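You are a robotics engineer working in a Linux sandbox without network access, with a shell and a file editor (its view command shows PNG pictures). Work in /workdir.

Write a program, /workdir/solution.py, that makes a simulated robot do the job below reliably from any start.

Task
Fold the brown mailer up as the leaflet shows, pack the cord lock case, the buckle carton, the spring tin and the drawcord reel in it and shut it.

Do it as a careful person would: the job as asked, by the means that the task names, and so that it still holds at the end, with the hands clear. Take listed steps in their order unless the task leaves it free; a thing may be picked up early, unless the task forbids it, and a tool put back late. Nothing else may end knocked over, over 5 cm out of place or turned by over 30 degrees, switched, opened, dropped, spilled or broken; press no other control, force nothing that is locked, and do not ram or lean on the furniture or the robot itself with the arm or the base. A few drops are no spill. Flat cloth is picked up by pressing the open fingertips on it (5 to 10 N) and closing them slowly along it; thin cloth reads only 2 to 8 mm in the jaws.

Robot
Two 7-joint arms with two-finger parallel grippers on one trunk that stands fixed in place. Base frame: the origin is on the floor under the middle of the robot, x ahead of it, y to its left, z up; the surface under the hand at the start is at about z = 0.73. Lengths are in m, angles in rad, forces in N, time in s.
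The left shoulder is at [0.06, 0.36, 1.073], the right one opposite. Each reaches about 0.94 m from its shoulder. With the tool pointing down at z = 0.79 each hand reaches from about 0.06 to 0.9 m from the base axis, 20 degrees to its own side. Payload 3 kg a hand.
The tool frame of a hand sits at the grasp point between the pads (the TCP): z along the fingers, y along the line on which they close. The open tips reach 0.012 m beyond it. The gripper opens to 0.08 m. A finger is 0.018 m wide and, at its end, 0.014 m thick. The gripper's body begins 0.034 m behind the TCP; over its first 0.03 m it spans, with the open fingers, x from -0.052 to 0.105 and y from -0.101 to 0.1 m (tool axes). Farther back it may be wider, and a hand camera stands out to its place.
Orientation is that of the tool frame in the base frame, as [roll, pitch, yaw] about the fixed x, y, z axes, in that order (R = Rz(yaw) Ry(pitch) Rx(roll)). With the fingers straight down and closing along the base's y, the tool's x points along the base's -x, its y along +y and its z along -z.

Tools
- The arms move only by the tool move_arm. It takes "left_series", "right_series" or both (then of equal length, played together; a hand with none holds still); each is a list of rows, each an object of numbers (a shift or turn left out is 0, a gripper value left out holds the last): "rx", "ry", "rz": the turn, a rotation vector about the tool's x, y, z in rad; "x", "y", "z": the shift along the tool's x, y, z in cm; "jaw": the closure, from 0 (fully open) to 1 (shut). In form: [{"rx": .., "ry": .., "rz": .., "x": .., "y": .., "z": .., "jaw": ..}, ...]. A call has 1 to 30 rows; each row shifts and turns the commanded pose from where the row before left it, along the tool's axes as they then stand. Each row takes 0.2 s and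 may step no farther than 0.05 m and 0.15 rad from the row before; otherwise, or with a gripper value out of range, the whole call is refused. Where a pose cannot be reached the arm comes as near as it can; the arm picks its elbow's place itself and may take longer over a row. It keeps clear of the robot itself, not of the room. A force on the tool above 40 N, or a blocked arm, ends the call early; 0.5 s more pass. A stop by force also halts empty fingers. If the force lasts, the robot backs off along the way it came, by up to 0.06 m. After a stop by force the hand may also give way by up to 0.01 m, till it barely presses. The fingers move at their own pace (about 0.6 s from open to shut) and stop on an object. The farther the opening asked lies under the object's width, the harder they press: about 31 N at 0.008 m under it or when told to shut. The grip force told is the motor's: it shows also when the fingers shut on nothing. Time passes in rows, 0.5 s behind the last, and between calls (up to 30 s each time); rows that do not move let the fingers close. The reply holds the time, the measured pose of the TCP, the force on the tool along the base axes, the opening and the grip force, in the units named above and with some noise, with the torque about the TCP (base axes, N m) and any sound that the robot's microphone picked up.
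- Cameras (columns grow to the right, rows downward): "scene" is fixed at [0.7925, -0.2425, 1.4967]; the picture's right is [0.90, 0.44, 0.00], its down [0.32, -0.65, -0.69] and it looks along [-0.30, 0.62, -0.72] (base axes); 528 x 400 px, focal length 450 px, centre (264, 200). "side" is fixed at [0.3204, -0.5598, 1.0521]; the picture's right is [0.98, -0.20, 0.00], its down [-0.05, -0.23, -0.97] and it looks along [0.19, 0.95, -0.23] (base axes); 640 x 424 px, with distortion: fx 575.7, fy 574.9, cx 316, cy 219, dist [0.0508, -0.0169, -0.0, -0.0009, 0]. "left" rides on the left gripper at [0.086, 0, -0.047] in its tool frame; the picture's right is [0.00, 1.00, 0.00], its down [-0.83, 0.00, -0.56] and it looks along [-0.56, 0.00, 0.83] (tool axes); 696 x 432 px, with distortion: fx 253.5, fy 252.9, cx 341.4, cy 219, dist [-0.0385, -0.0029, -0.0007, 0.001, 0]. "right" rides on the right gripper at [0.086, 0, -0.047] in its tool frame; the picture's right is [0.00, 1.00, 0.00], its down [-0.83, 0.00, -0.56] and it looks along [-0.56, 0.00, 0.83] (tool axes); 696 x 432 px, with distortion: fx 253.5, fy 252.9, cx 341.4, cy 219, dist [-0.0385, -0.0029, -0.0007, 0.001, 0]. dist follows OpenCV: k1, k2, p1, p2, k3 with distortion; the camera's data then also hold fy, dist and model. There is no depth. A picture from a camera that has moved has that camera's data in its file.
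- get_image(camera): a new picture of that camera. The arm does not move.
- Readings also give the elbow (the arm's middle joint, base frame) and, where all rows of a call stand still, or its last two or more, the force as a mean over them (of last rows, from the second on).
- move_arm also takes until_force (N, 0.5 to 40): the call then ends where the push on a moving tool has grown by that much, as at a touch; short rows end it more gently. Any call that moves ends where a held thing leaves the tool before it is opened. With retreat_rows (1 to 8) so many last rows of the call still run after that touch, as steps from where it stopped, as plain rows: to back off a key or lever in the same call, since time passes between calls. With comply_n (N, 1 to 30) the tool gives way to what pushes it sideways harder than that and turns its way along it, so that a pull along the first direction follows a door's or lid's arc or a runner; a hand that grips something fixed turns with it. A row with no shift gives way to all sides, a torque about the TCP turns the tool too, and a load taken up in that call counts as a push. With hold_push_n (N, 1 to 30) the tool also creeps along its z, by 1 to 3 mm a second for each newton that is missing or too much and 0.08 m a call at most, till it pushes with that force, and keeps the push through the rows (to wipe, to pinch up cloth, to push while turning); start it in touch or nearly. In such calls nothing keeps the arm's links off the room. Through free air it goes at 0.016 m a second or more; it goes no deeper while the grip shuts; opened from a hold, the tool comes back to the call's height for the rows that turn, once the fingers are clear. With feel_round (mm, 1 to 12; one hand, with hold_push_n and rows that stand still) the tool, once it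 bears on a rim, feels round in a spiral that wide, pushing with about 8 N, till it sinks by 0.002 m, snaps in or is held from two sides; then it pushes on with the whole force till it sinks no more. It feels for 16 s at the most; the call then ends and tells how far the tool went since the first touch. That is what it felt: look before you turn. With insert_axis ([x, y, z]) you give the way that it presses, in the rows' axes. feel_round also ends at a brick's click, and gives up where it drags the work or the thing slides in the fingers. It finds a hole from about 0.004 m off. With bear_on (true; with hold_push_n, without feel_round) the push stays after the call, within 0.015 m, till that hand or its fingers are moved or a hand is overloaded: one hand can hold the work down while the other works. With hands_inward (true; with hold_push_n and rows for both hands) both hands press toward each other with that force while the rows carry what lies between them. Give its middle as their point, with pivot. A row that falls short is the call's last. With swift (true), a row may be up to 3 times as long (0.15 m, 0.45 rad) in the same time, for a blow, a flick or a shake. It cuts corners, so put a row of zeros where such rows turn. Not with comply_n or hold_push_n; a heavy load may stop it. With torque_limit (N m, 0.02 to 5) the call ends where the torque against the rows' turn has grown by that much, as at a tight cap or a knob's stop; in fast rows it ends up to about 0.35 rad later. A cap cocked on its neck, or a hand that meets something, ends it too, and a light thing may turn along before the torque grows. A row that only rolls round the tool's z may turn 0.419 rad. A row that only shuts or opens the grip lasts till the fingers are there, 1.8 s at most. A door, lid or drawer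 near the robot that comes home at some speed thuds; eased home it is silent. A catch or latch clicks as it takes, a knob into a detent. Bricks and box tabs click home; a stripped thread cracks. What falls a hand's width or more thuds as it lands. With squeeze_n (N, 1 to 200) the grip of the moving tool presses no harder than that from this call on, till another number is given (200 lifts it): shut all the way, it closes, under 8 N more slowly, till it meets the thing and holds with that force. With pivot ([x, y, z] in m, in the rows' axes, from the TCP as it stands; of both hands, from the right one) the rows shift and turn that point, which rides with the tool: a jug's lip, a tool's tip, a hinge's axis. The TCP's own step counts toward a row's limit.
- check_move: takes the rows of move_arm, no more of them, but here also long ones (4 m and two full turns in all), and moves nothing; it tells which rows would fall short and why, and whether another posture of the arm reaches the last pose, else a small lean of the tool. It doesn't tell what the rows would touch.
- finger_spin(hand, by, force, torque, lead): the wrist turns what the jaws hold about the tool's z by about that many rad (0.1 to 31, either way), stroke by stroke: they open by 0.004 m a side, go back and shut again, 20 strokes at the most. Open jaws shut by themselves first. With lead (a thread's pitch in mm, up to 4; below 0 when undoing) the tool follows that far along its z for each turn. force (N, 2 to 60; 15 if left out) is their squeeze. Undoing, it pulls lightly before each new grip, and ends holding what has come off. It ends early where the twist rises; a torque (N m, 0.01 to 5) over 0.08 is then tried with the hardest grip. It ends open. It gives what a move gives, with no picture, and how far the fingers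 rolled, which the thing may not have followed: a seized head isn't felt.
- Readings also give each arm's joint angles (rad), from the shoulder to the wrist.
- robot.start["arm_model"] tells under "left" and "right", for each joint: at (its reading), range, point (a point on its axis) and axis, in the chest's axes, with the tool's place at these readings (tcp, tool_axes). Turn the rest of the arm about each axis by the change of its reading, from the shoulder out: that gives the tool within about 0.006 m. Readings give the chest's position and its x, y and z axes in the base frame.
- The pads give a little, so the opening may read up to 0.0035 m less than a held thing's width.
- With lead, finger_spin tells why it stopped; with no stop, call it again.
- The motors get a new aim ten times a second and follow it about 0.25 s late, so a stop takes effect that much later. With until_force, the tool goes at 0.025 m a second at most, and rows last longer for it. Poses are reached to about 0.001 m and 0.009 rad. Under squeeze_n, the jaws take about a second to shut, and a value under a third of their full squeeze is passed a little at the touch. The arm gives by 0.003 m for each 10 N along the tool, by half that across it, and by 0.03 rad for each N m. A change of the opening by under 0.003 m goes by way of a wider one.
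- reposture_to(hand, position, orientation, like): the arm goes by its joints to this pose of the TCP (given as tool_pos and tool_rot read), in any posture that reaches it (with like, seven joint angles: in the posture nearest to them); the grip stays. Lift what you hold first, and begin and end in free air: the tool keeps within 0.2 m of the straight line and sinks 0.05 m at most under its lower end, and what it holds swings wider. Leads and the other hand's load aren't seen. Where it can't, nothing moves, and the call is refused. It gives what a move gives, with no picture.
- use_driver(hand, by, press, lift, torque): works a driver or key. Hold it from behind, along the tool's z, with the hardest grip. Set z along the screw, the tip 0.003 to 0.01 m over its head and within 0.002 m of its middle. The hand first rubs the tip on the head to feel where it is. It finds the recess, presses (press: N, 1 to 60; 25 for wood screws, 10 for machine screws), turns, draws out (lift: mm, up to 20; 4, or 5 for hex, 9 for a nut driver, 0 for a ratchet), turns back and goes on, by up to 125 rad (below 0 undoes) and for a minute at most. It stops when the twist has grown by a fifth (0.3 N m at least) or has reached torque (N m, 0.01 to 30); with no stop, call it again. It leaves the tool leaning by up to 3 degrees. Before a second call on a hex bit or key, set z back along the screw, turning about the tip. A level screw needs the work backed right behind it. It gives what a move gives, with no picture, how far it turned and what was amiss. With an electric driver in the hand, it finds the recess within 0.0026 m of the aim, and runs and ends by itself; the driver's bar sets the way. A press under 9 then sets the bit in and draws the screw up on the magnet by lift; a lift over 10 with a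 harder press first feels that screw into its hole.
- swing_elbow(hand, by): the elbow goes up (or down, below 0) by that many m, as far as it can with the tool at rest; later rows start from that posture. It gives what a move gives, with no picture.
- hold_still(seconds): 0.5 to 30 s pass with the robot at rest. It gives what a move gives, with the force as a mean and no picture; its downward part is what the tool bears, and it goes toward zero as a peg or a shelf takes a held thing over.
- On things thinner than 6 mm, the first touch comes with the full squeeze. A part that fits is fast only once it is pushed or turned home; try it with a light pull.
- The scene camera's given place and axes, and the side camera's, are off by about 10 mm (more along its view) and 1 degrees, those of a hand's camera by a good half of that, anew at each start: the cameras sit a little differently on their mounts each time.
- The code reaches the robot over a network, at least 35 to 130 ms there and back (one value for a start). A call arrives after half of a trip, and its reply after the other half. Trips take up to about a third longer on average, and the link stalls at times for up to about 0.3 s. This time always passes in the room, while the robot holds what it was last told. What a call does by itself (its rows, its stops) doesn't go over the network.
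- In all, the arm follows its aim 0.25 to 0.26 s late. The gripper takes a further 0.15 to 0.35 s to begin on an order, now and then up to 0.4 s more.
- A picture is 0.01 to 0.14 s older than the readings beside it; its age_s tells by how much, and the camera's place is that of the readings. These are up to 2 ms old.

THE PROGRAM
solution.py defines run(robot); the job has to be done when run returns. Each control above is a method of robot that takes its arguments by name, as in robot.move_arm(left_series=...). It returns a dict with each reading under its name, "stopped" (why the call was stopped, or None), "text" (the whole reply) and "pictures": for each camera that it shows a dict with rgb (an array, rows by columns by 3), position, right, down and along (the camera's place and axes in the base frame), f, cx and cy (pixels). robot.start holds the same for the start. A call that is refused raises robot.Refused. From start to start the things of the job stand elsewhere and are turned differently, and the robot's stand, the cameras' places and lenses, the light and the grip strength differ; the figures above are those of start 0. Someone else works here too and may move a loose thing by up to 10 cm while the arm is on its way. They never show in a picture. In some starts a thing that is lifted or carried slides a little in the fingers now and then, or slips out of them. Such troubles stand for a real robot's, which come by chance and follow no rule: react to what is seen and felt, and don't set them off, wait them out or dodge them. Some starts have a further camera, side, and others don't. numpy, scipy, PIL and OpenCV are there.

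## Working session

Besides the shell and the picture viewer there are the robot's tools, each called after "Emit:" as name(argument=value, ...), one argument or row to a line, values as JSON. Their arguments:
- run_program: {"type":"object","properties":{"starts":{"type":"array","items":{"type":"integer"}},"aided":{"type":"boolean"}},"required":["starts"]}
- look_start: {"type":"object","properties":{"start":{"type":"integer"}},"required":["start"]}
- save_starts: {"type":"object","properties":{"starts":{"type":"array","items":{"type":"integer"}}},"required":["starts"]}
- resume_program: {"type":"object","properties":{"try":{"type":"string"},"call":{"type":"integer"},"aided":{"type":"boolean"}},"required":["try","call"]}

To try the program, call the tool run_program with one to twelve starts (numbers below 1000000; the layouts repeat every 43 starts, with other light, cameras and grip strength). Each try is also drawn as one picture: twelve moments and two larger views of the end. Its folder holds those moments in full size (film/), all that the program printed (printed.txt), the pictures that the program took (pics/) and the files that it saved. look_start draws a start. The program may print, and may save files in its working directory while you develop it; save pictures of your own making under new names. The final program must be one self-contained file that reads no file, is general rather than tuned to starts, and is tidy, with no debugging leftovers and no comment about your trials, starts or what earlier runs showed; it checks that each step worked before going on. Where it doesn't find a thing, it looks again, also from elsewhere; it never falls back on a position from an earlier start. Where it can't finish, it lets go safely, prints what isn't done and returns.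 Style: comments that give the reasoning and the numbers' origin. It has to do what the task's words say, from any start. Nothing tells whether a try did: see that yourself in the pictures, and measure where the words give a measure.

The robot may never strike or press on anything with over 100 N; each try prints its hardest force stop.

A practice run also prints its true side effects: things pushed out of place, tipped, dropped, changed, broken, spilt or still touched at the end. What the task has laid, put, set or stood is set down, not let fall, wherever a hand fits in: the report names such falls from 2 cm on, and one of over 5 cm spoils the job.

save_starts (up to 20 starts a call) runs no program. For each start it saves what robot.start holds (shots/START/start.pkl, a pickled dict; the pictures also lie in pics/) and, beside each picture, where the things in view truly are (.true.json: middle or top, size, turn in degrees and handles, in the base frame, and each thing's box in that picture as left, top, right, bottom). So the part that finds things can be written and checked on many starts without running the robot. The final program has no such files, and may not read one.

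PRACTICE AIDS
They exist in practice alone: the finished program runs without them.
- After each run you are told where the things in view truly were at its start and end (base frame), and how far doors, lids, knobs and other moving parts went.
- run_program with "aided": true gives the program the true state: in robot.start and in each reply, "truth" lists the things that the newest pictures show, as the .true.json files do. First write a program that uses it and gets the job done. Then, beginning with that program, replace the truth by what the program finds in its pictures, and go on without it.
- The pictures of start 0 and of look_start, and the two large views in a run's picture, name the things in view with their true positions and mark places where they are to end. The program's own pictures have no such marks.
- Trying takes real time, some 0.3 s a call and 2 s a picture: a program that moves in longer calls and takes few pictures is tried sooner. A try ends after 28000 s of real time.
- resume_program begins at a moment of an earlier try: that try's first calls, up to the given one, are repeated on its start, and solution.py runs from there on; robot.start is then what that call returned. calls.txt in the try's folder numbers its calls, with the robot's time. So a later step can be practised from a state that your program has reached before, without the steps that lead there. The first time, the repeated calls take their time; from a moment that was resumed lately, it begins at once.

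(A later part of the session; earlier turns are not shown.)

```bash
cd /workdir; wc -l src/*; cat src/a_geo.py src/h_run.py
```

```text
  177 src/a_geo.py
  184 src/b_see.py
  135 src/c_find.py
  360 src/d_arm.py
  203 src/e_bot.py
  220 src/f_items.py
  682 src/g_fold.py
   42 src/h_run.py
 2003 total
import re

import cv2
import numpy as np
from scipy.spatial.transform import Rotation

# ---------------------------------------------------------------- geometry
# Lengths are in mm and angles in degrees; only the robot's calls use m and rad.
# A pose is (position, rotation matrix); a waypoint may add the jaws' opening.

X, Y, Z = np.eye(3)
TABLE = 730.0


class Trouble(Exception):
    """A step's check failed; the step is let go of and tried again."""


def vec(*parts):
    return np.array(parts, float)


def sin(angle):
    return np.sin(np.radians(angle))


def cos(angle):
    return np.cos(np.radians(angle))


def wrap(angle):
    return (angle + 180) % 360 - 180


def unit(v):
    return np.asarray(v, float) / np.linalg.norm(v)


def rot(axis, angle):
    x, y, z = unit(axis)
    k = np.array([[0, -z, y], [z, 0, -x], [-y, x, 0]])
    return np.eye(3) + sin(angle) * k + (1 - cos(angle)) * k @ k


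def axes(along, closing):
    """Tool axes from the way the fingers point and the line on which they close."""
    z = unit(along)
    y = unit(closing - z * (closing @ z))
    return np.column_stack([np.cross(y, z), y, z])


def down(camera):
    """Fingers straight down, with the hand's camera on the given side."""
    return axes(-Z, np.cross(-Z, camera))


def lean(toward, angle):
    """Tips the top of the hand toward a level direction."""
    return rot(np.cross(Z, toward), angle)


def upright(R):
    """R, turned the shortest way till the fingers point down, but by 45 degrees at most."""
    axis = np.cross(R[:, 2], -Z)
    size = np.linalg.norm(axis)
    return R if size < 1e-6 else rot(axis, min(45, np.degrees(np.arctan2(size, -R[2, 2])))) @ R


def between(a, b, step, turn, least=1):
    """Evenly spaced poses after a, up to b, at most step mm and turn rad apart."""
    (p, R), (q, Q) = a[:2], b[:2]
    spin = Rotation.from_matrix(R.T @ Q).as_rotvec()
    n = max(least, int(np.ceil(max(np.linalg.norm(q - p) / step, np.linalg.norm(spin) / turn) - 1e-6)))
    return [(p + (q - p) * i / n, R @ Rotation.from_rotvec(spin * i / n).as_matrix()) for i in range(1, n + 1)]


def moved(waypoint, x=0, y=0, z=0):
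    return (waypoint[0] + vec(x, y, z), *waypoint[1:])


def backed_off(waypoint):
    """60 mm back along the fingers, and a little higher."""
    p, R = waypoint[:2]
    return p + 10 * Z - 60 * R[:, 2], R


def on_side(side, way):
    """Waypoints written for the mailer's right side (+1), mirrored for its left (-1)."""
    S = np.diag([side, 1.0, 1.0])
    return [(S @ w[0], S @ w[1] @ np.diag([1.0, side, 1.0]), *w[2:]) for w in way]


def touching(point, R, spot, opening=None):
    """The waypoint at which the hand's own `spot` (tool axes) lies at `point`."""
    return point - R @ vec(*spot), R, opening


def gap(balls, others):
    """The least distance to the other balls, for each set of balls; balls are (centres, radii)."""
    (centres, radii), (places, sizes) = balls, others
    places = places.reshape(-1, 3)
    squares = (centres ** 2).sum(2)[:, :, None] + (places ** 2).sum(1) - 2 * centres @ places.T
    return (np.sqrt(np.maximum(squares, 0)) - radii[:, None] - np.resize(sizes, len(places))).min((1, 2))


# ---------------------------------------------------------------- the mailer
# Mailer frame: origin under the middle of the base, x along the base's long side,
# y toward the lid. The outline was measured in pictures of the flat blank; the card
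# is 3 mm thick and its creases lie in its middle plane.

HALF_CARD = 1.5


def both_halves(half):
    return half + [(-x, y) for x, y in reversed(half)]


def panel_table():
    """name: (panel it hangs on, way out from its crease, crease's distance, flat outline)."""
    panels = {
        'base': (None, -Y, -55.5, both_halves([(93.4, -55.5), (93.4, 55.5)])),
        'front': ('base', -Y, 55.5, both_halves([(0, -102.5), (8, -106), (11, -113), (90, -113), (90, -55.5)])),
        'back': ('base', Y, 55.5, both_halves([(90, 55.5), (90, 113.5)])),
        'lid': ('back', Y, 113.5, both_halves([(82, 113.5), (82, 221.1)])),
        'tuck': ('lid', Y, 221.1, both_halves([(76.7, 221.1), (76.7, 253), (73, 263), (65, 270.5), (55, 272.5)])),
    }
    ear = [(90, 58.5), (140, 58.5), (140, 96), (116, 110), (90, 110.7)]
    inner = [(158.1, 52.3), (213, 49.7), (213, 42), (216, 37), (216, 21), (213, 15)]
    wing = [(82, 115), (100, 124), (110, 133), (120, 146), (130, 163), (130, 197.5), (82, 214.7)]
    for name, s in (('left', -1), ('right', 1)):
        for part, parent, crease, outline in (
                ('front ear', 'front', 90, [(x, -y) for x, y in ear]),
                ('back ear', 'back', 90, ear),
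                ('outer wall', 'base', 93.4, [(93.4, -56.5), (151.3, -56.5), (151.3, 56.5), (93.4, 56.5)]),
                ('wall top', name + ' outer wall', 151.3, [(151.3, -53), (158.1, -53), (158.1, 53), (151.3, 53)]),
                ('inner wall', name + ' wall top', 158.1, inner + [(x, -y) for x, y in reversed(inner)]),
                ('wing', 'lid', 82, wing)):
            panels[f'{name} {part}'] = (parent, s * X, crease, [(s * x, y) for x, y in outline])
    return panels


PANELS = panel_table()


def placed(state):
    """Each panel's rotation and shift from the flat blank to the base frame.

    A state holds the mailer's 'x', 'y' and 'yaw', and the angle of each crease that is bent.
    The base's own angle is how far the lid's weight has rocked it back, about the back crease.
    """
    frames = {None: (rot(Z, state['yaw']), vec(state['x'], state['y'], TABLE))}
    for name, (parent, out, crease, _) in PANELS.items():
        R, t = frames[parent]
        if state.get(name):
            bend, hinge = rot(np.cross(out, Z), state[name]), crease * out + HALF_CARD * Z
            R, t = R @ bend, t + R @ (hinge - bend @ hinge)
        frames[name] = R, t
    del frames[None]
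    return frames


def panel_points(spacing=None):
    """Each panel's corners, or points along its edges, on both faces of the card."""
    points = {}
    for name, (*_, outline) in PANELS.items():
        a = np.array(outline, float)
        if spacing:
            edges = zip(a, np.roll(a, -1, 0))
            a = np.array([p + (q - p) * (i + 0.5) / n for p, q in edges
                          for n in [int(np.linalg.norm(q - p) / spacing)] for i in range(n)])
        points[name] = np.vstack([np.c_[a, np.full(len(a), z)] for z in (0, 2 * HALF_CARD)])
    return points


def in_room(points, state):
    """Points given for each panel, as one array in the base frame."""
    return np.vstack([points[name] @ R.T + t for name, (R, t) in placed(state).items()])


# ---------------------------------------------------------------- the job

STEPS = [('finding the things', survey),
         ('making room', make_room),
         ('raising the front wall', raise_front),
         ('bending the back crease', tip_up_base),
         ('raising the back wall', raise_back),
         ('folding in the left ears', lambda bot: prepare_side(bot, 'left')),
         ('folding in the right ears', lambda bot: prepare_side(bot, 'right')),
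         ('rolling in the right wall', roll_right),
         ('rolling in the left wall', roll_left),
         *[(f'packing the {name}', lambda bot, name=name: pack(bot, name)) for name in PACKING],
         ('bending the tuck', bend_tuck),
         ('bending the left wing', lambda bot: bend_wing(bot, 'left')),
         ('bending the right wing', lambda bot: bend_wing(bot, 'right')),
         ('shutting the lid', shut_lid)]
ATTEMPTS = 4


def achieve(bot, name, step):
    """Tries a step till its checks pass; before each new attempt the hands let go and the mailer is found anew."""
    for attempt in range(ATTEMPTS):
        try:
            if attempt and bot.place:
                bot.look_from_both_sides()
            step(bot)
            return True
        except (Trouble, bot.robot.Refused) as trouble:
            print(f'{name}: {trouble}')
            bot.let_go()
    return False


def run(robot):
    bot = Bot(robot)
    for number, (name, step) in enumerate(STEPS):
        if not achieve(bot, name, step):
            print('Not done:', ', '.join(name for name, _ in STEPS[number:]))
            return
    print('The mailer is folded, packed and shut.')
```

```bash
cd /workdir; cat src/g_fold.py
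```

```text
# ---------------------------------------------------------------- raising the front and back walls
# A crease springs back: bent to an angle, it comes to rest at about 0.6 of what that angle has over 14 degrees.
# So whatever has to stay up by itself is bent well beyond its place. Waypoints are in the mailer's frame.

def turned_round(way):
    """The same waypoints with the camera on the other side of the fingers."""
    return [(w[0], w[1] @ np.diag([-1.0, -1.0, 1.0]), *w[2:]) for w in way]


def variants():
    """The ways of doing a thing from either side, with the camera either way round."""
    return [lambda way, side=side, turn=turn: turn(on_side(side, way)) for side in (1, -1) for turn in (list, turned_round)]


# The corners of the shut fingertips' end, in the tool frame.
TIP_CORNERS = np.array([(x, y, TIP) for x in (-9, 9) for y in (-13.5, 13.5)])


def wedge(turn, roll, tilt, y, z):
    """The shut fingertips before the front wall, with their foremost corner at y and their lowest at z."""
    R = rot(X, tilt) @ rot(Y, roll) @ rot(Z, turn) @ down(-Y)
    corners = TIP_CORNERS @ R.T
    return vec(35, y - corners[:, 1].max(), z - corners[:, 2].min()), R, 0


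def raise_front(bot):
    """One hand holds the blank down; the other works its fingertips under the front wall's edge.

    The fingertips are too blunt to slip under card that lies flat. So one is pressed against the edge (at
    y = -113) and carries it up by friction as the hand rolls; the hand then swivels the other in below it.
    """
    if bot.state.get('front', 0) > 40:
        return
    start = wedge(-8, 0, 2, -124, 20)
    wriggle = [wedge(*w) for w in ((-8, 5, 3, -109.5, 0), (-8, 11, 5, -109, 0), (0, 11, 6, -109, 0), (8, 11, 7, -108.5, 0),
                                   (8, 8, 15, -107.5, 0), (8, 4, 24, -105, 0), (4, 0, 25, -102, 3))]
    push = [wedge(0, 0, 25, -55.5 - 48 * cos(a) - HALF_CARD * sin(a), 48 * sin(a) - 7.6) for a in range(20, 106, 5)]
    work = [start, *wriggle, push[8], push[-1], moved(push[2], y=-30, z=10)]
    # The holding fingertips touch at z = 18, behind the rising wall. Out of line with the push, they let the blank swivel.
    holds = [(abs(x - 35) / 14, [(vec(x, y, z), lean(away, tilt) @ down(camera * away), 78) for z in (50, 23, 14)])
             for x, y, away in ((35, 40, Y), (35, 72, X), (35, 72, -X), (0, 40, Y), (75, 72, X), (-5, 72, -X), (-40, 72, -X), (-75, 72, -X))
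             for tilt, camera in ((25, 1), (25, -1), (38, -1))]
    options = []
    for worker in OTHER:
        bot.set_frame(worker, bot.state)
        options += [(*bot.plan(worker, variant(work)), worker, variant) for variant in variants()]
    least, best = UNREACHABLE, None
    for q, cost, worker, variant in sorted(options, key=lambda option: option[1]):
        for swivel, hold in holds:
            if cost + swivel < least:
                swept = bot.arm[worker].balls(q)
                total = cost + swivel + bot.plan(OTHER[worker], variant(hold), None, swept)[1]
                if total < least:
                    least, best = total, (worker, variant, variant(hold), swept)
    if not best:
        raise Trouble('the front wall is out of reach')
    worker, variant, hold, swept = best
    bot.info = worker, round(least), hold[0][0][:2], round(variant(work)[0][0][0])
    holder = OTHER[worker]
    bot.approach(holder, hold, swept)
    bot.holding[holder] = 'base'
    bot.go(holder, hold[1:2], step=15)
    bot.go(holder, hold[2:], step=4)
    bot.press(holder, 28)
    # Leaning, it has pushed the blank along; drawn back a little, it is ready to take the other hand's push.
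    bot.shift(holder, -1.5 * Y)
    bot.approach(worker, variant(work))
    bot.go(worker, variant([wedge(-8, 0, 2, -121, 4)]), step=8)
    bot.go(worker, variant([wedge(-8, 0, 2, -120, 0)] * 2 + [wedge(-8, 0, 2, -109.5, 0)]), step=2, again=0)
    # Where the edge is as seen, it holds the hand back by 3 mm; the rest is what the look was off by.
    off = bot.short(worker)[1] + 3
    for _ in range(3):
        if off < 1.2:
            break
        bot.shift(worker, 2 * Y, step=2, again=0)
        wriggle = [moved(w, y=2) for w in wriggle]
        off = bot.short(worker)[1] + 3
    bot.go(worker, variant([moved(w, y=off) for w in wriggle]), step=1.5, turn=0.035, again=0)
    bot.go(worker, variant(push), step=6)
    bot.wait(3)
    bot.go(worker, variant(push[::-3] + [moved(push[2], y=-30, z=10)]), step=15)
    bot.rise(worker)
    bot.check(worker, {'front': (55, 35, 80)})
    bot.park(worker)
    bot.release(holder)
    bot.rise(holder)


def front_grip(angle, lift=0, opening=None, up=50, x=63, tilt=25):
    """The jaws on the front wall, which stands at this angle; the hand leans outward along the wall."""
    Q = rot(X, 90 - angle)
    return vec(x, -55.5, HALF_CARD + lift) + Q @ Z * up, Q @ lean(X, tilt) @ down(X), opening


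def rocked(state, way):
    """Waypoints on the front wall, where the lid's weight has rocked the base up about the back crease."""
    Q, hinge = rot(X, -state.get('base', 0)), vec(0, 55.5, HALF_CARD)
    return [(hinge + Q @ (p - hinge), Q @ R, opening) for p, R, opening in way]


def pinch(bot, hand, way, kind, leave_room=None):
    """Comes in along the way's first two waypoints and shuts the jaws on the card."""
    bot.approach(hand, way, leave_room)
    bot.holding[hand] = kind
    bot.go(hand, way[1:2], step=15)
    bot.grip(hand, 0)
    still_pinched(bot, hand)


def still_pinched(bot, hand):
    if not 1.5 < bot.width(hand) < 8:
        raise Trouble(f'the {hand} hand has no hold of the {bot.holding[hand]}')


def carry_places(start, goal, step=20):
    """The places that the blank passes, turning about its middle (y = 80), which goes straight."""
    def middle(place):
        return vec(place['x'] - 80 * sin(place['yaw']), place['y'] + 80 * cos(place['yaw']))

    turn = wrap(goal['yaw'] - start['yaw'])
    places = []
    for share in np.linspace(0, 1, 2 + int(max(distance(start, goal), 4 * abs(turn)) / step)):
        (x, y), yaw = middle(start) + share * (middle(goal) - middle(start)), start['yaw'] + share * turn
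        places.append({'x': x + 80 * sin(yaw), 'y': y - 80 * cos(yaw), 'yaw': yaw})
    return places


def bring(bot, goal):
    """Carries the mailer to the goal by its front wall, in two goes where one arm cannot turn it so far."""
    def way_of(hand, variant, tilt, places):
        angle = max(64, bot.state['front'])
        # Lifted by 45 mm it clears what lies about; the tuck's end trails on the table.
        grips = variant([front_grip(a, lift, w, up, 58, tilt) for a, lift, w, up in
                         ((angle, 0, 44, 95), (angle, 0, 44, 49), (max(angle, 70), 45, 0, 49), (max(angle, 70), 0, 0, 49))])
        way = rocked(bot.state, grips[:2])
        for place, grip in [(place, grips[2]) for place in places] + [(places[-1], grips[3])]:
            R = rot(Z, place['yaw'])
            way.append(bot.to_frame(hand, (vec(place['x'], place['y'], TABLE) + R @ grip[0], R @ grip[1])))
        return way

    for _ in range(3):
        if near(bot.state, goal, 20, 6):
            return
        for hand in OTHER:
            bot.release(hand)
            bot.set_frame(hand, bot.state)
        whole = carry_places(bot.state, goal, 60)
        options = []
        for penalty, places in ((0, whole), (8, whole[:len(whole) // 2 + 1])):
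            options += [(bot.plan(hand, way_of(hand, variant, tilt, places))[1] + penalty, hand, variant, tilt, places)
                        for hand in OTHER for variant in variants() for tilt in (0, 25)]
            cost, *best = min(options, key=lambda option: option[0])
            if cost < 8:
                break
        hand, places = best[0], best[-1]
        pinch(bot, hand, way_of(*best), 'front wall')
        way = way_of(*best)
        bot.go(hand, way[2:-1], step=20, turn=0.1)
        bot.go(hand, way[-1:], step=12)
        bot.expect(places[-1])
        bot.release(hand)
        bot.rise(hand)
        bot.look([hand], {'front': 15})
    if not near(bot.state, goal, 20, 6):
        raise Trouble('the mailer is not at the place of work')


def tip_up_base(bot):
    """The back wall has no free edge to get under. So the lid is held down and the base is swung up about the
    back crease by the front wall; laid down again, it leaves the lid standing off the table."""
    def grip(angle, opening=None, up=48):
        return front_grip(angle, 0, opening, up, 55, 0)

    def tipped(angle):
        # The front wall leans back meanwhile, so that the hand can stay nearly upright.
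        return moved(grip(angle + np.interp(angle, [0, 25, 65], [72, 50, 30])), y=111 * (1 - cos(angle)), z=111 * sin(angle))

    if bot.state.get('back', 0) > 12 and bot.state['front'] > 62:
        return
    bring(bot, bot.first_place)
    angle = max(64, bot.state['front'])
    hold = [(vec(*p), lean(-X, 25) @ down(-X), 70) for p in
            ((-64, 165, 40), (-64, 165, 22), (-64, 165, 12), (-64, 165, 32), (-194, 165, 82), (-194, 125, 182))]
    work = rocked(bot.state, [grip(angle, 44, 95), grip(angle)]) + [tipped(25), tipped(50), tipped(65), grip(125)]
    bot.set_frame('right', bot.state)
    bot.approach('left', hold, bot.sweep('right', work))
    bot.holding['left'] = 'lid'
    bot.go('left', hold[1:2])
    bot.go('left', hold[2:3] * 2, step=4)
    pinch(bot, 'right', work, 'front wall')
    bot.expect({'base': 14, 'back': 14, 'lid': 5})
    bot.go('right', [tipped(a) for a in [*range(0, 65, 5), *range(65, 29, -5)]], step=12)
    bot.go('left', hold[3:])
    del bot.holding['left']
    bot.go('right', [tipped(a) for a in range(25, -1, -5)], step=12)
    still_pinched(bot, 'right')
    bot.go('right', [grip(a) for a in [*range(79, 126, 7), 125]])
    bot.wait(4)
    bot.go('right', [grip(a) for a in range(121, 71, -7)])
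    bot.release('right')
    bot.rise('right')
    bot.check('right', {'front': (70, 62, 85), 'back': (18, 10, 40), 'base': (16, -5, 40)})


def raise_back(bot):
    """The left hand's fingers get under the tuck's end and push lid and back wall over; the right holds a flap down."""
    def push(angle, reach, tilt, up=0):
        """The fingers' side, `up` mm from their end, at this reach from the back crease."""
        point = vec(np.interp(angle, [70, 110], [40, -45]), 55.5 + reach * cos(angle), reach * sin(angle))
        return touching(point, lean(Y, tilt) @ down(-Y), (9, 0, TIP - up), 0)

    def under_tuck(angle):
        # The tuck's end (217 mm out) is let slide down the fingers: friction then helps to lift it and cannot jam it.
        return push(angle, 217, np.interp(angle, [20, 60], [15, 33]), np.interp(angle - rest, [0, 8, 40], [30, 22, 15]))

    if bot.state['back'] > 65:
        return
    bring(bot, bot.first_place)
    # The holding hand stands clear of the wing's sweep, and upright, so that its camera passes over low things.
    hold = [(vec(188, 0, z), down(X), 80) for z in (55, 19, 12)]
    bot.approach('right', hold)
    bot.holding['right'] = 'flap'
    bot.go('right', hold[1:2], step=12)
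    bot.go('right', hold[2:], step=4)
    bot.press('right', 22)
    bot.expect({'base': 0})
    rest = bot.state['back'] + 0.73 * bot.state.get('lid', 0)
    under = [moved(under_tuck(rest), y=20, z=40), moved(under_tuck(rest), y=10)] + [under_tuck(a) for a in np.arange(rest + 8, 62, 8)]
    # Pushed there, the lid's crease bears 0.7 of the back crease's load and bends by 10 degrees without giving. Nearer
    # in it would bear less, but on the way the fingertips catch in the tuck's crease (166 mm out) and buckle the lid.
    over = [push(a, np.interp(a, [70, 80], [195, 188]), np.interp(a, [120, 140], [35, 25])) for a in (*range(70, 131, 10), 139)]
    bot.approach('left', under + over)
    bot.go('left', under[1:] + over[:-1], step=20)
    bot.go('left', over[-1:], step=8)
    bot.wait(12)
    bot.expect({'back': 74})
    bot.go('left', over[::-1] + [push(55, 215, 20)], step=30)
    bot.rise('left')
    bot.release('right')
    bot.rise('right')
    bot.check('right', {'back': (76, 65, 90), 'lid': (4, -8, 14)})


# ---------------------------------------------------------------- ears and side walls
# Waypoints are written for the right side and mirrored for the left.

def lid_grip(hand, angle, lift=0, opening=None, out=0, bend=0):
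    """The jaws on the lid's upper corner, the back wall standing at this angle."""
    Q, way_in = rot(X, angle + bend), unit([-1, -1, 0])
    crease = vec(0, 55.5, HALF_CARD + lift) + rot(X, angle) @ Y * 58
    return on_side(SIDE[hand], [(crease + Q @ (vec(74, 99.5, 0) - out * way_in), Q @ axes(way_in, -Z), opening)])[0]


def hold_lid(bot, hand):
    """Takes the lid's corner, where the hand is out of the other's way, slides the mailer to the place of work
    and presses it down."""
    if bot.holding.get(hand) == 'lid':
        return
    if not near(bot.state, bot.place, 200, 15):
        bring(bot, bot.place)
    angle, bend = bot.state['back'], bot.state.get('lid', 0)
    bot.set_frame(hand, bot.state)
    way = [lid_grip(hand, angle, 0, 60, 70, bend), lid_grip(hand, angle, bend=bend)]
    shift = rot(Z, -bot.state['yaw']) @ vec(bot.place['x'] - bot.state['x'], bot.place['y'] - bot.state['y'], 0)
    pinch(bot, hand, way + [moved(lid_grip(hand, *p), *shift) for p in ((92, 0), (70, 85))], 'lid')
    if not near(bot.state, bot.place, 15, 4):
        bot.release(OTHER[hand])
        bot.set_frame(hand, bot.place)
        bot.go(hand, [lid_grip(hand, angle, 2, bend=bend)], step=15, turn=0.05)
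        bot.expect(bot.place)
    bot.go(hand, [lid_grip(hand, angle, -4, bend=bend)], step=2)
    bot.go(hand, [lid_grip(hand, 82, -4)], step=6)
    bot.expect({'back': 82, 'lid': 0})


def back_ear_start(angle):
    """The rear finger's pad behind the back ear; the open jaws then reach round it."""
    out = rot(Z, -0.6 * max(angle, 0)) @ X
    opening = np.interp(angle, [10, 50], [44, 26])
    point = vec(90, 59, 32) + rot(Z, -angle) @ vec(35, HALF_CARD, 0)
    return touching(point, lean(out, 22) @ down(out), (-9, -opening / 2, TIP), opening)


def back_ear_push(angle):
    """The inner finger of the open hand against the back ear, 38 mm from its crease."""
    along, normal = rot(Z, -angle) @ X, rot(Z, -angle) @ Y
    # The middle of the fingertip keeps this far from the card's middle.
    away = HALF_CARD + 7.5 * abs(normal[0]) + 9 * abs(normal[1])
    return touching(vec(90, 59, 30) + 38 * along + away * normal, lean(-Y, 15) @ down(-Y), (0, 47.5, TIP), 80)


def fold_back_ear(bot, hand):
    """Bends the ear to 145 degrees, so that it rests at 73. The wing above it leaves no room for a pinch."""
    start, push = back_ear_start, back_ear_push
    parts = [([moved(start(-12), 45, 0, 30), moved(start(-12), 30), start(-12)], 45),
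             ([start(a) for a in range(0, 81, 10)], 10),
             ([start(a) for a in (60, 40, 20)] + [moved(start(20), 40, -10, 10), moved(start(20), 60, -20, 60),
                                                  moved(push(28), 35, -10, 50), moved(push(28), 30)], 45),
< truncated lines 301-363 >
...     for a in range(64, 95, 6)]
    bot.approach(hand, on_side(side, [moved(under[0], z=30)] + under + ramp[::3] + up[::2]))
    bot.go(holder, [holder_at(z) for z in (3, 20, 85)], step=20, turn=0.1)
    try:
        bot.go(hand, on_side(side, under), step=18)
        bot.together({holder: [holder_at(z) for z in lifts], hand: on_side(side, ramp)}, step=12)
    except Trouble:
        # What is held aloft is set down before it is let go of.
        bot.go(holder, [holder_at(0)], step=12, again=0)
        raise
    bot.go(hand, on_side(side, up), step=12)
    bot.wait(2)
    bot.go(hand, on_side(side, up[::-2] + [moved(up[0], 30)]), step=30)
    bot.rise(hand)
    bot.check(hand, {f'{hand} outer wall': (46, 30, 70)})
    still_pinched(bot, holder)


def prepare_side(bot, hand):
    """Folds in the ears of this hand's side, and leaves the side flap resting half raised."""
    holder = OTHER[hand]
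    if bot.state.get(f'{hand} outer wall', 0) > 28:
        return
    hold_lid(bot, holder)
    fold_ears(bot, hand)
    raise_flap(bot, hand)
    # If the lid has slid in the jaws, it is taken anew for the next step.
    if np.abs(bot.to_frame(holder, (vec(bot.state['x'], bot.state['y'], TABLE), np.eye(3)))[0]).max() > 5:
        bot.release(holder)


# ---------------------------------------------------------------- rolling the side walls in

def straddle(pad, z, opening, y=-12):
    """The jaws across the side wall, the inner pad at x = pad and the fingertips at z."""
    return vec(pad + opening / 2, y, z + TIP), down(-Y), opening


def corner_grip(x, y, z, opening, turn, tilt=0, roll=0):
    """The jaws aslant across the front corner, given by the outer finger's pad."""
    out, along = rot(Z, -turn) @ X, rot(Z, -turn) @ Y
    return touching(vec(x, y, z), lean(out, tilt) @ lean(-along, roll) @ down(-along), (0, -opening / 2, TIP), opening)


def flap_upright(bot, hand):
    """Waypoints from beside the resting flap till it stands nearly upright, with the hand turning meanwhile."""
    # The ears press the flap down as their walls are set upright. At 14 degrees the fingertips graze the table.
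    angle = bot.state[f'{hand} outer wall']
    angle = 14 if angle < 36 else min(angle - 13, 50)
    ramp = [flap_ramp(a, np.interp(a, [25, 45], [25, 35])) for a in np.linspace(angle, 60, 5)]
    return [moved(ramp[0], 25, 0, 40), moved(ramp[0], 25)] + ramp + [flap_peg(135, 91, 35, 30, -25)]


def wall_angles(hand, *angles):
    return dict(zip((f'{hand} outer wall', f'{hand} wall top', f'{hand} inner wall'), angles))


def is_curled(bot, hand):
    """Whether the flap has been rolled before and has sprung back."""
    return f'{hand} inner wall' in bot.state


def push_curled(bot, hand, y):
    """The outer finger pushes a curled flap upright; the inner one then comes over its end and presses it down."""
    way = [straddle(*p, y) for p in ((76, 90, 80), (76, 30, 80), (48, 40, 80), (30, 48, 80), (17, 52, 80),
                                     (47, 52, 50), (47, 44, 50), (47, 35, 50))]
    bot.approach(hand, on_side(SIDE[hand], way))
    bot.go(hand, on_side(SIDE[hand], way[1:5]), step=10)
    bot.go(hand, on_side(SIDE[hand], way[5:6] * 4 + way[6:]), step=5)


def hold_front_upright(bot, hand, tilt):
    angle = bot.state['front']
    pinch(bot, hand, on_side(SIDE[hand], [front_grip(angle, 0, 50, 100, 68, tilt), front_grip(angle, x=68, tilt=tilt)]),
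          'front wall')
    bot.go(hand, on_side(SIDE[hand], [front_grip(90, -3.5, x=68, tilt=tilt)] * 2), step=2)
    bot.expect({'front': 89})


def seat_wall(bot, hand, y):
    """Closes the jaws on the doubled wall and presses its top down with the palm till both tabs click home."""
    def both_pads(z, opening, x=90):
        return straddle(x - opening / 2, z, opening, y)

    def go(way, **options):
        bot.go(hand, on_side(SIDE[hand], way), **options)

    bot.clicks = 0
    go([straddle(*p, y) for p in ((52, 33, 45), (57, 28, 40), (62, 24, 35), (67, 22, 30), (72, 22, 24), (78, 22, 18))], step=4)
    go([both_pads(20, 14, 88)] * 2, step=6)
    # The wall is three cards thick, 9.4 mm. A hard grip would pry its top up.
    bot.holding[hand] = 'side wall'
    bot.grip(hand, 0, squeeze=10)
    if bot.width(hand) > 20:
        raise Trouble(f'the {hand} inner wall is jammed')
    if bot.holding[OTHER[hand]] == 'lid':
        # The front ear props the wall's top up unless the front wall is upright. The back ear is now
        # clamped in the doubled wall, so the other hand is free to change over.
        bot.expect({**wall_angles(hand, 90, 85, 95), 'front': 83, 'back': 87, 'lid': 3})
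        try:
            hold_front_upright(bot, OTHER[hand], 20)
        except (Trouble, bot.robot.Refused):
            hold_front_upright(bot, OTHER[hand], 27)
    # The tabs slip into their slots only while the wall is held loosely.
    for light in (9, 7, 4):
        bot.grip(hand, light)
        go([both_pads(12, light)], step=3)
        go([both_pads(9, light)] * 2, step=3)
        go([both_pads(9, 14)] * 3)
        go([straddle(70, 9, 30, y)] * 2 + [straddle(70, 25, 30, y)])
        if bot.clicks >= 2:
            break
        go([both_pads(20, 14, 88)] * 2, step=6)
        bot.grip(hand, 0)
    bot.park(OTHER[hand])
    bot.release(hand)
    bot.rise(hand)
    # Where clicks were missed, the look has to tell.
    if bot.clicks < 2:
        bot.check(hand, wall_angles(hand, (90, 80, 100), (86, 60, 120), (94, 60, 130)))
    bot.settle({**wall_angles(hand, 90, 88, 92), f'{hand} front ear': 90, f'{hand} back ear': 90})
    bot.look([hand])


def roll_wall(bot, hand, fold, y):
    """Lets fold() put the flap over the ears, then seats it. Let go of too soon, a flap springs back curled."""
    try:
        if is_curled(bot, hand):
            push_curled(bot, hand, y)
        else:
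            fold(bot)
        seat_wall(bot, hand, y)
    except Trouble:
        if is_curled(bot, hand):
            bot.expect({**wall_angles(hand, 42, 52, 62), **({'front': 68, 'back': 70} if hand == 'right' else {})})
        raise


def fold_right_flap(bot):
    """The ears fit under the wall's top only if the front and back walls stand upright. The left hand sets the
    back wall so; the right catches the front wall with its outer finger while the inner one folds the flap over."""
    up = flap_upright(bot, 'right') + [flap_peg(*p) for p in ((128, 93, 35, 60, -25), (120, 94, 32, 90, -28),
                                                              (107, 95, 26, 110, -30), (95, 96, 18, 125, -34))]
    catch = [corner_grip(120, -78, 76, 56, 55, 20, 4)] + [
        corner_grip(*p, 66, 70, 23, 12) for p in ((110, -90, 68), (100, -92, 58), (92, -90, 49), (92, -74, 49), (92, -54.5, 49))]
    fold = [corner_grip(*p) for p in ((93, -54, 48, 64, 60, 18, 12), (94, -53.5, 47, 60, 50, 11, 12), (95, -52.5, 43, 56, 43, 4, 8))]
    square = [corner_grip(*p) for p in ((97, -53, 42, 54, 25), (98, -50, 42, 52, 10), (98, -40, 40, 50, 0), (97, -22, 35, 50, 0))]
    bot.approach('right', up + catch + fold + square)
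    bot.go('right', up[1:] + catch[:2], step=11)
    bot.go('left', [lid_grip('left', 92, -6, bend=-1)], step=8)
    bot.go('right', catch[2:], step=8)
    bot.expect(wall_angles('right', 90, 90, 30))
    bot.go('right', fold, step=5, turn=0.08)
    bot.go('right', square, step=6, turn=0.1)


def fold_left_flap(bot):
    """The outer finger pushes the flap over, the inner one draws its end down inside."""
    up = flap_upright(bot, 'left') + [flap_peg(*p) for p in ((128, 93, 35, 60, -20), (120, 94, 32, 90, -12),
                                                             (107, 95, 26, 90, -12), (95, 96, 18, 90, -12))]
    over = [straddle(*p) for p in ((90, 98, 50), (72, 88, 50), (60, 76, 50), (50, 63, 55))]
    inside = [straddle(*p) for p in ((48, 50, 55), (47, 44, 50), (47, 35, 50))]
    bot.approach('left', on_side(-1, up + over + inside))
    bot.go('left', on_side(-1, up[1:]), step=12)
    bot.expect(wall_angles('left', 90, 90, 30))
    bot.go('left', on_side(-1, over), step=8)
    bot.go('left', on_side(-1, inside), step=5)


def roll_right(bot):
    if 'right inner wall' not in bot.settled:
        hold_lid(bot, 'left')
        if is_curled(bot, 'right'):
            bot.go('left', [lid_grip('left', 92, -6, bend=-1)], step=8)
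            bot.expect({'back': 87, 'lid': 3})
        roll_wall(bot, 'right', fold_right_flap, -22)


def roll_left(bot):
    """The right wall now keeps the back wall up."""
    if 'left inner wall' not in bot.settled:
        bot.release('left')
        bring(bot, bot.place)
        hold_front_upright(bot, 'right', 25)
        roll_wall(bot, 'left', fold_left_flap, -12)
    bot.settle({'front': 89, 'base': 0})


# ---------------------------------------------------------------- shutting the lid

def sideways(tilt=75):
    return lean(X, tilt) @ down(-X)


def hold_ledge(bot, hand):
    """Lays both fingers on a side wall's top (61 mm high) and presses with about 20 N. They spread as wide as
    that side's wing allows, so that the mailer cannot swivel."""
    y, opening = (-1, 76) if f'{hand} wing' in bot.settled else (-17, 50)

    def ledge(z):
        return touching(vec(91, y, 61 + z), sideways(79), (-9, 0, TIP), opening)

    if bot.holding.get(hand) == 'ledge':
        return
    way = on_side(SIDE[hand], [moved(ledge(30), 50), ledge(12), ledge(0), ledge(-8)])
    bot.approach(hand, way)
    bot.holding[hand] = 'ledge'
    bot.go(hand, way[1:3], step=25)
    bot.go(hand, way[3:] * 2, step=3)


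def turn_tuck(bot, most, lid_rest):
    """The left hand pinches the tuck and turns it about its crease, while the lid gives way backward."""
    def grip(lid, tuck, out=0, opening=None):
        R, Q = lean(X, 55) @ down(-X), rot(X, lid + tuck)
        return vec(0, 55.5, 59.5) + rot(X, lid) @ Z * 107.6 + Q @ (vec(62, 0, 35) - out * R[:, 2]), Q @ R, opening

    hold_ledge(bot, 'right')
    start = bot.state['back'] + bot.state['lid'] - 90, bot.state.get('tuck', 0)
    bent, rest = (-12, most), (lid_rest - 5, 50)
    pinch(bot, 'left', on_side(-1, [grip(*start, 50, 50), grip(*start), grip(*bent), grip(*rest, 60)]), 'tuck')
    bot.go('left', on_side(-1, [grip(*angles) for angles in
                                [*np.linspace(start, bent, 12), *[bent] * 4, *np.linspace(bent, rest, 7)]]))
    bot.grip('left', 24)
    bot.go('left', on_side(-1, [grip(*rest, 60)]))
    del bot.holding['left']
    bot.rise('left')
    bot.expect({'lid': lid_rest})
    bot.check('left', {'tuck': (46, 30, 70)})


def bend_tuck(bot):
    if bot.state.get('tuck', 0) < 30:
        bring(bot, bot.place)
        turn_tuck(bot, 100, 4)


def bend_wing(bot, hand):
    """A finger pushes the wing round from behind; the jaws then squeeze it flat on the lid, so that it rests at 93."""
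    def push(angle):
        opening, reach = np.interp(angle, [30, 70, 90, 135], [10, 40, 40, 28]), np.interp(angle, [60, 90, 135], [40, 27, 32])
        # The front finger pushes first, with its outer face; from 90 degrees on it pulls with its pad.
        spot = (9, -opening / 2 - np.interp(angle, [70, 90], [13.5, 0]), TIP)
        return touching(vec(82, 55.5, 120) + rot(Z, -angle) @ vec(reach, HALF_CARD, 0), sideways(), spot, opening)

    def go(way, **options):
        bot.go(hand, on_side(SIDE[hand], way), **options)

    if bot.state.get(f'{hand} wing', 0) > 84:
        return
    bring(bot, bot.place)
    hold_ledge(bot, OTHER[hand])
    behind = moved(push(-12), y=22)
    bot.approach(hand, on_side(SIDE[hand], [moved(behind, 40), behind, push(50), push(135)]))
    go([behind])
    go([push(a) for a in range(0, 91, 10)], step=8)
    go([push(a) for a in range(99, 136, 9)], step=6)
    (x, _, z), R, _ = moved(push(135), -3)
    go([(vec(x, 51, z), R, 18), (vec(x, 53, z), R, 10)])
    go([(vec(x, 54, z), R, 3)] * 6)
    go([(vec(x, 45, z), R, 50)] * 3 + [(vec(x + 90, 45, z), R, 50)])
    bot.rise(hand)
    bot.check(hand, {f'{hand} wing': (95, 84, 115)})
    bot.settle({f'{hand} wing': 95})


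def shut_lid(bot):
    """The right hand's open jaws stand like a roof over the lid's front edge: the rear finger presses the lid
    down while the front one steers the tuck in behind the front wall."""
    def on_lid(slope):
        point = vec(68, 55.5, 59.5) + rot(X, -slope) @ vec(0, -90, HALF_CARD)
        return touching(point, sideways(), (-9, -13.5, TIP), 0)

    def roof(slope, tuck, tilt):
        """The front pad on the tuck, 30 mm from its crease; opened so far that the rear fingertip meets the lid.
        As the push grows, the back wall gives way by 4.5 mm."""
        hinge, lid = vec(0, np.interp(tuck, [56, 98], [55.5, 60]), 59.5), rot(X, -slope)
        point = hinge + lid @ (-107.6 * Y + rot(X, tuck) @ vec(0, -30, HALF_CARD))
        opening = min(80, (HALF_CARD - (point - hinge) @ lid[:, 2]) / (rot(X, tilt)[:, 1] @ lid[:, 2]))
        return touching(point, lean(-Y, tilt) @ down(X), (0, opening / 2, TIP), opening)

    def flat(y, z, opening):
        """Upright, given by the rear pad."""
        return touching(vec(0, y, z), down(X), (0, -opening / 2, TIP), opening)

    if bot.state['lid'] < 18:
        bring(bot, bot.place)
    elif 40 < bot.state['lid'] < 70:
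        # The tuck has missed and the lid has sprung back part way. The wings leave room for a turn to 90 degrees.
        turn_tuck(bot, 90, 27)
    hold_ledge(bot, 'left')
    bot.release('right')
    if bot.state['lid'] < 18:
        # The lid is first pushed down from behind, so that it rests leaning forward.
        bot.approach('right', [moved(on_lid(98), 60), on_lid(98), on_lid(30)])
        bot.go('right', [on_lid(98)])
        bot.go('right', [on_lid(a) for a in range(90, 29, -5)], step=10)
        bot.go('right', [on_lid(a) for a in range(40, 71, 10)] + [moved(on_lid(70), 40, 0, 30)])
        bot.expect({'lid': 27})
    if bot.state['lid'] < 70:
        way = [roof(*r) for r in ((56, 46, 5), (48, 48, 5), (43, 56, 5), (40, 70, 5), (37, 85, 6), (35, 98, 7),
                                  (33, 110, 8), (29, 110, 11), (24, 108, 14), (20, 104, 16))]
        bot.approach('right', [moved(way[0], z=30)] + way)
        bot.go('right', way, step=5)
        # The rear finger keeps the lid down while the front one rises clear of the front wall.
        p, R, opening = way[-1]
        _, y, z = p + R @ vec(0, -opening / 2, TIP)
        bot.go('right', [flat(y, z - 2, opening + 4), flat(y, 64, opening + 8)], step=4, turn=0.06)
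        bot.go('right', [flat(y, 100, 0), flat(-35, 100, 0), flat(-35, 80, 0)], step=15)
    else:
        bot.approach('right', [flat(-35, 110, 0), flat(-35, 60, 0)])
    bot.go('right', [flat(-35, 59.5, 0)] * 2, step=4)
    bot.wait(2)
    bot.rise('right')
    bot.release('left')
    bot.rise('left')
    bot.expect({'lid': 90, 'tuck': 90})
    bot.look_from_both_sides()
    if abs(bot.state['lid'] - 90) > 6:
        raise Trouble('the lid has not stayed shut')
```

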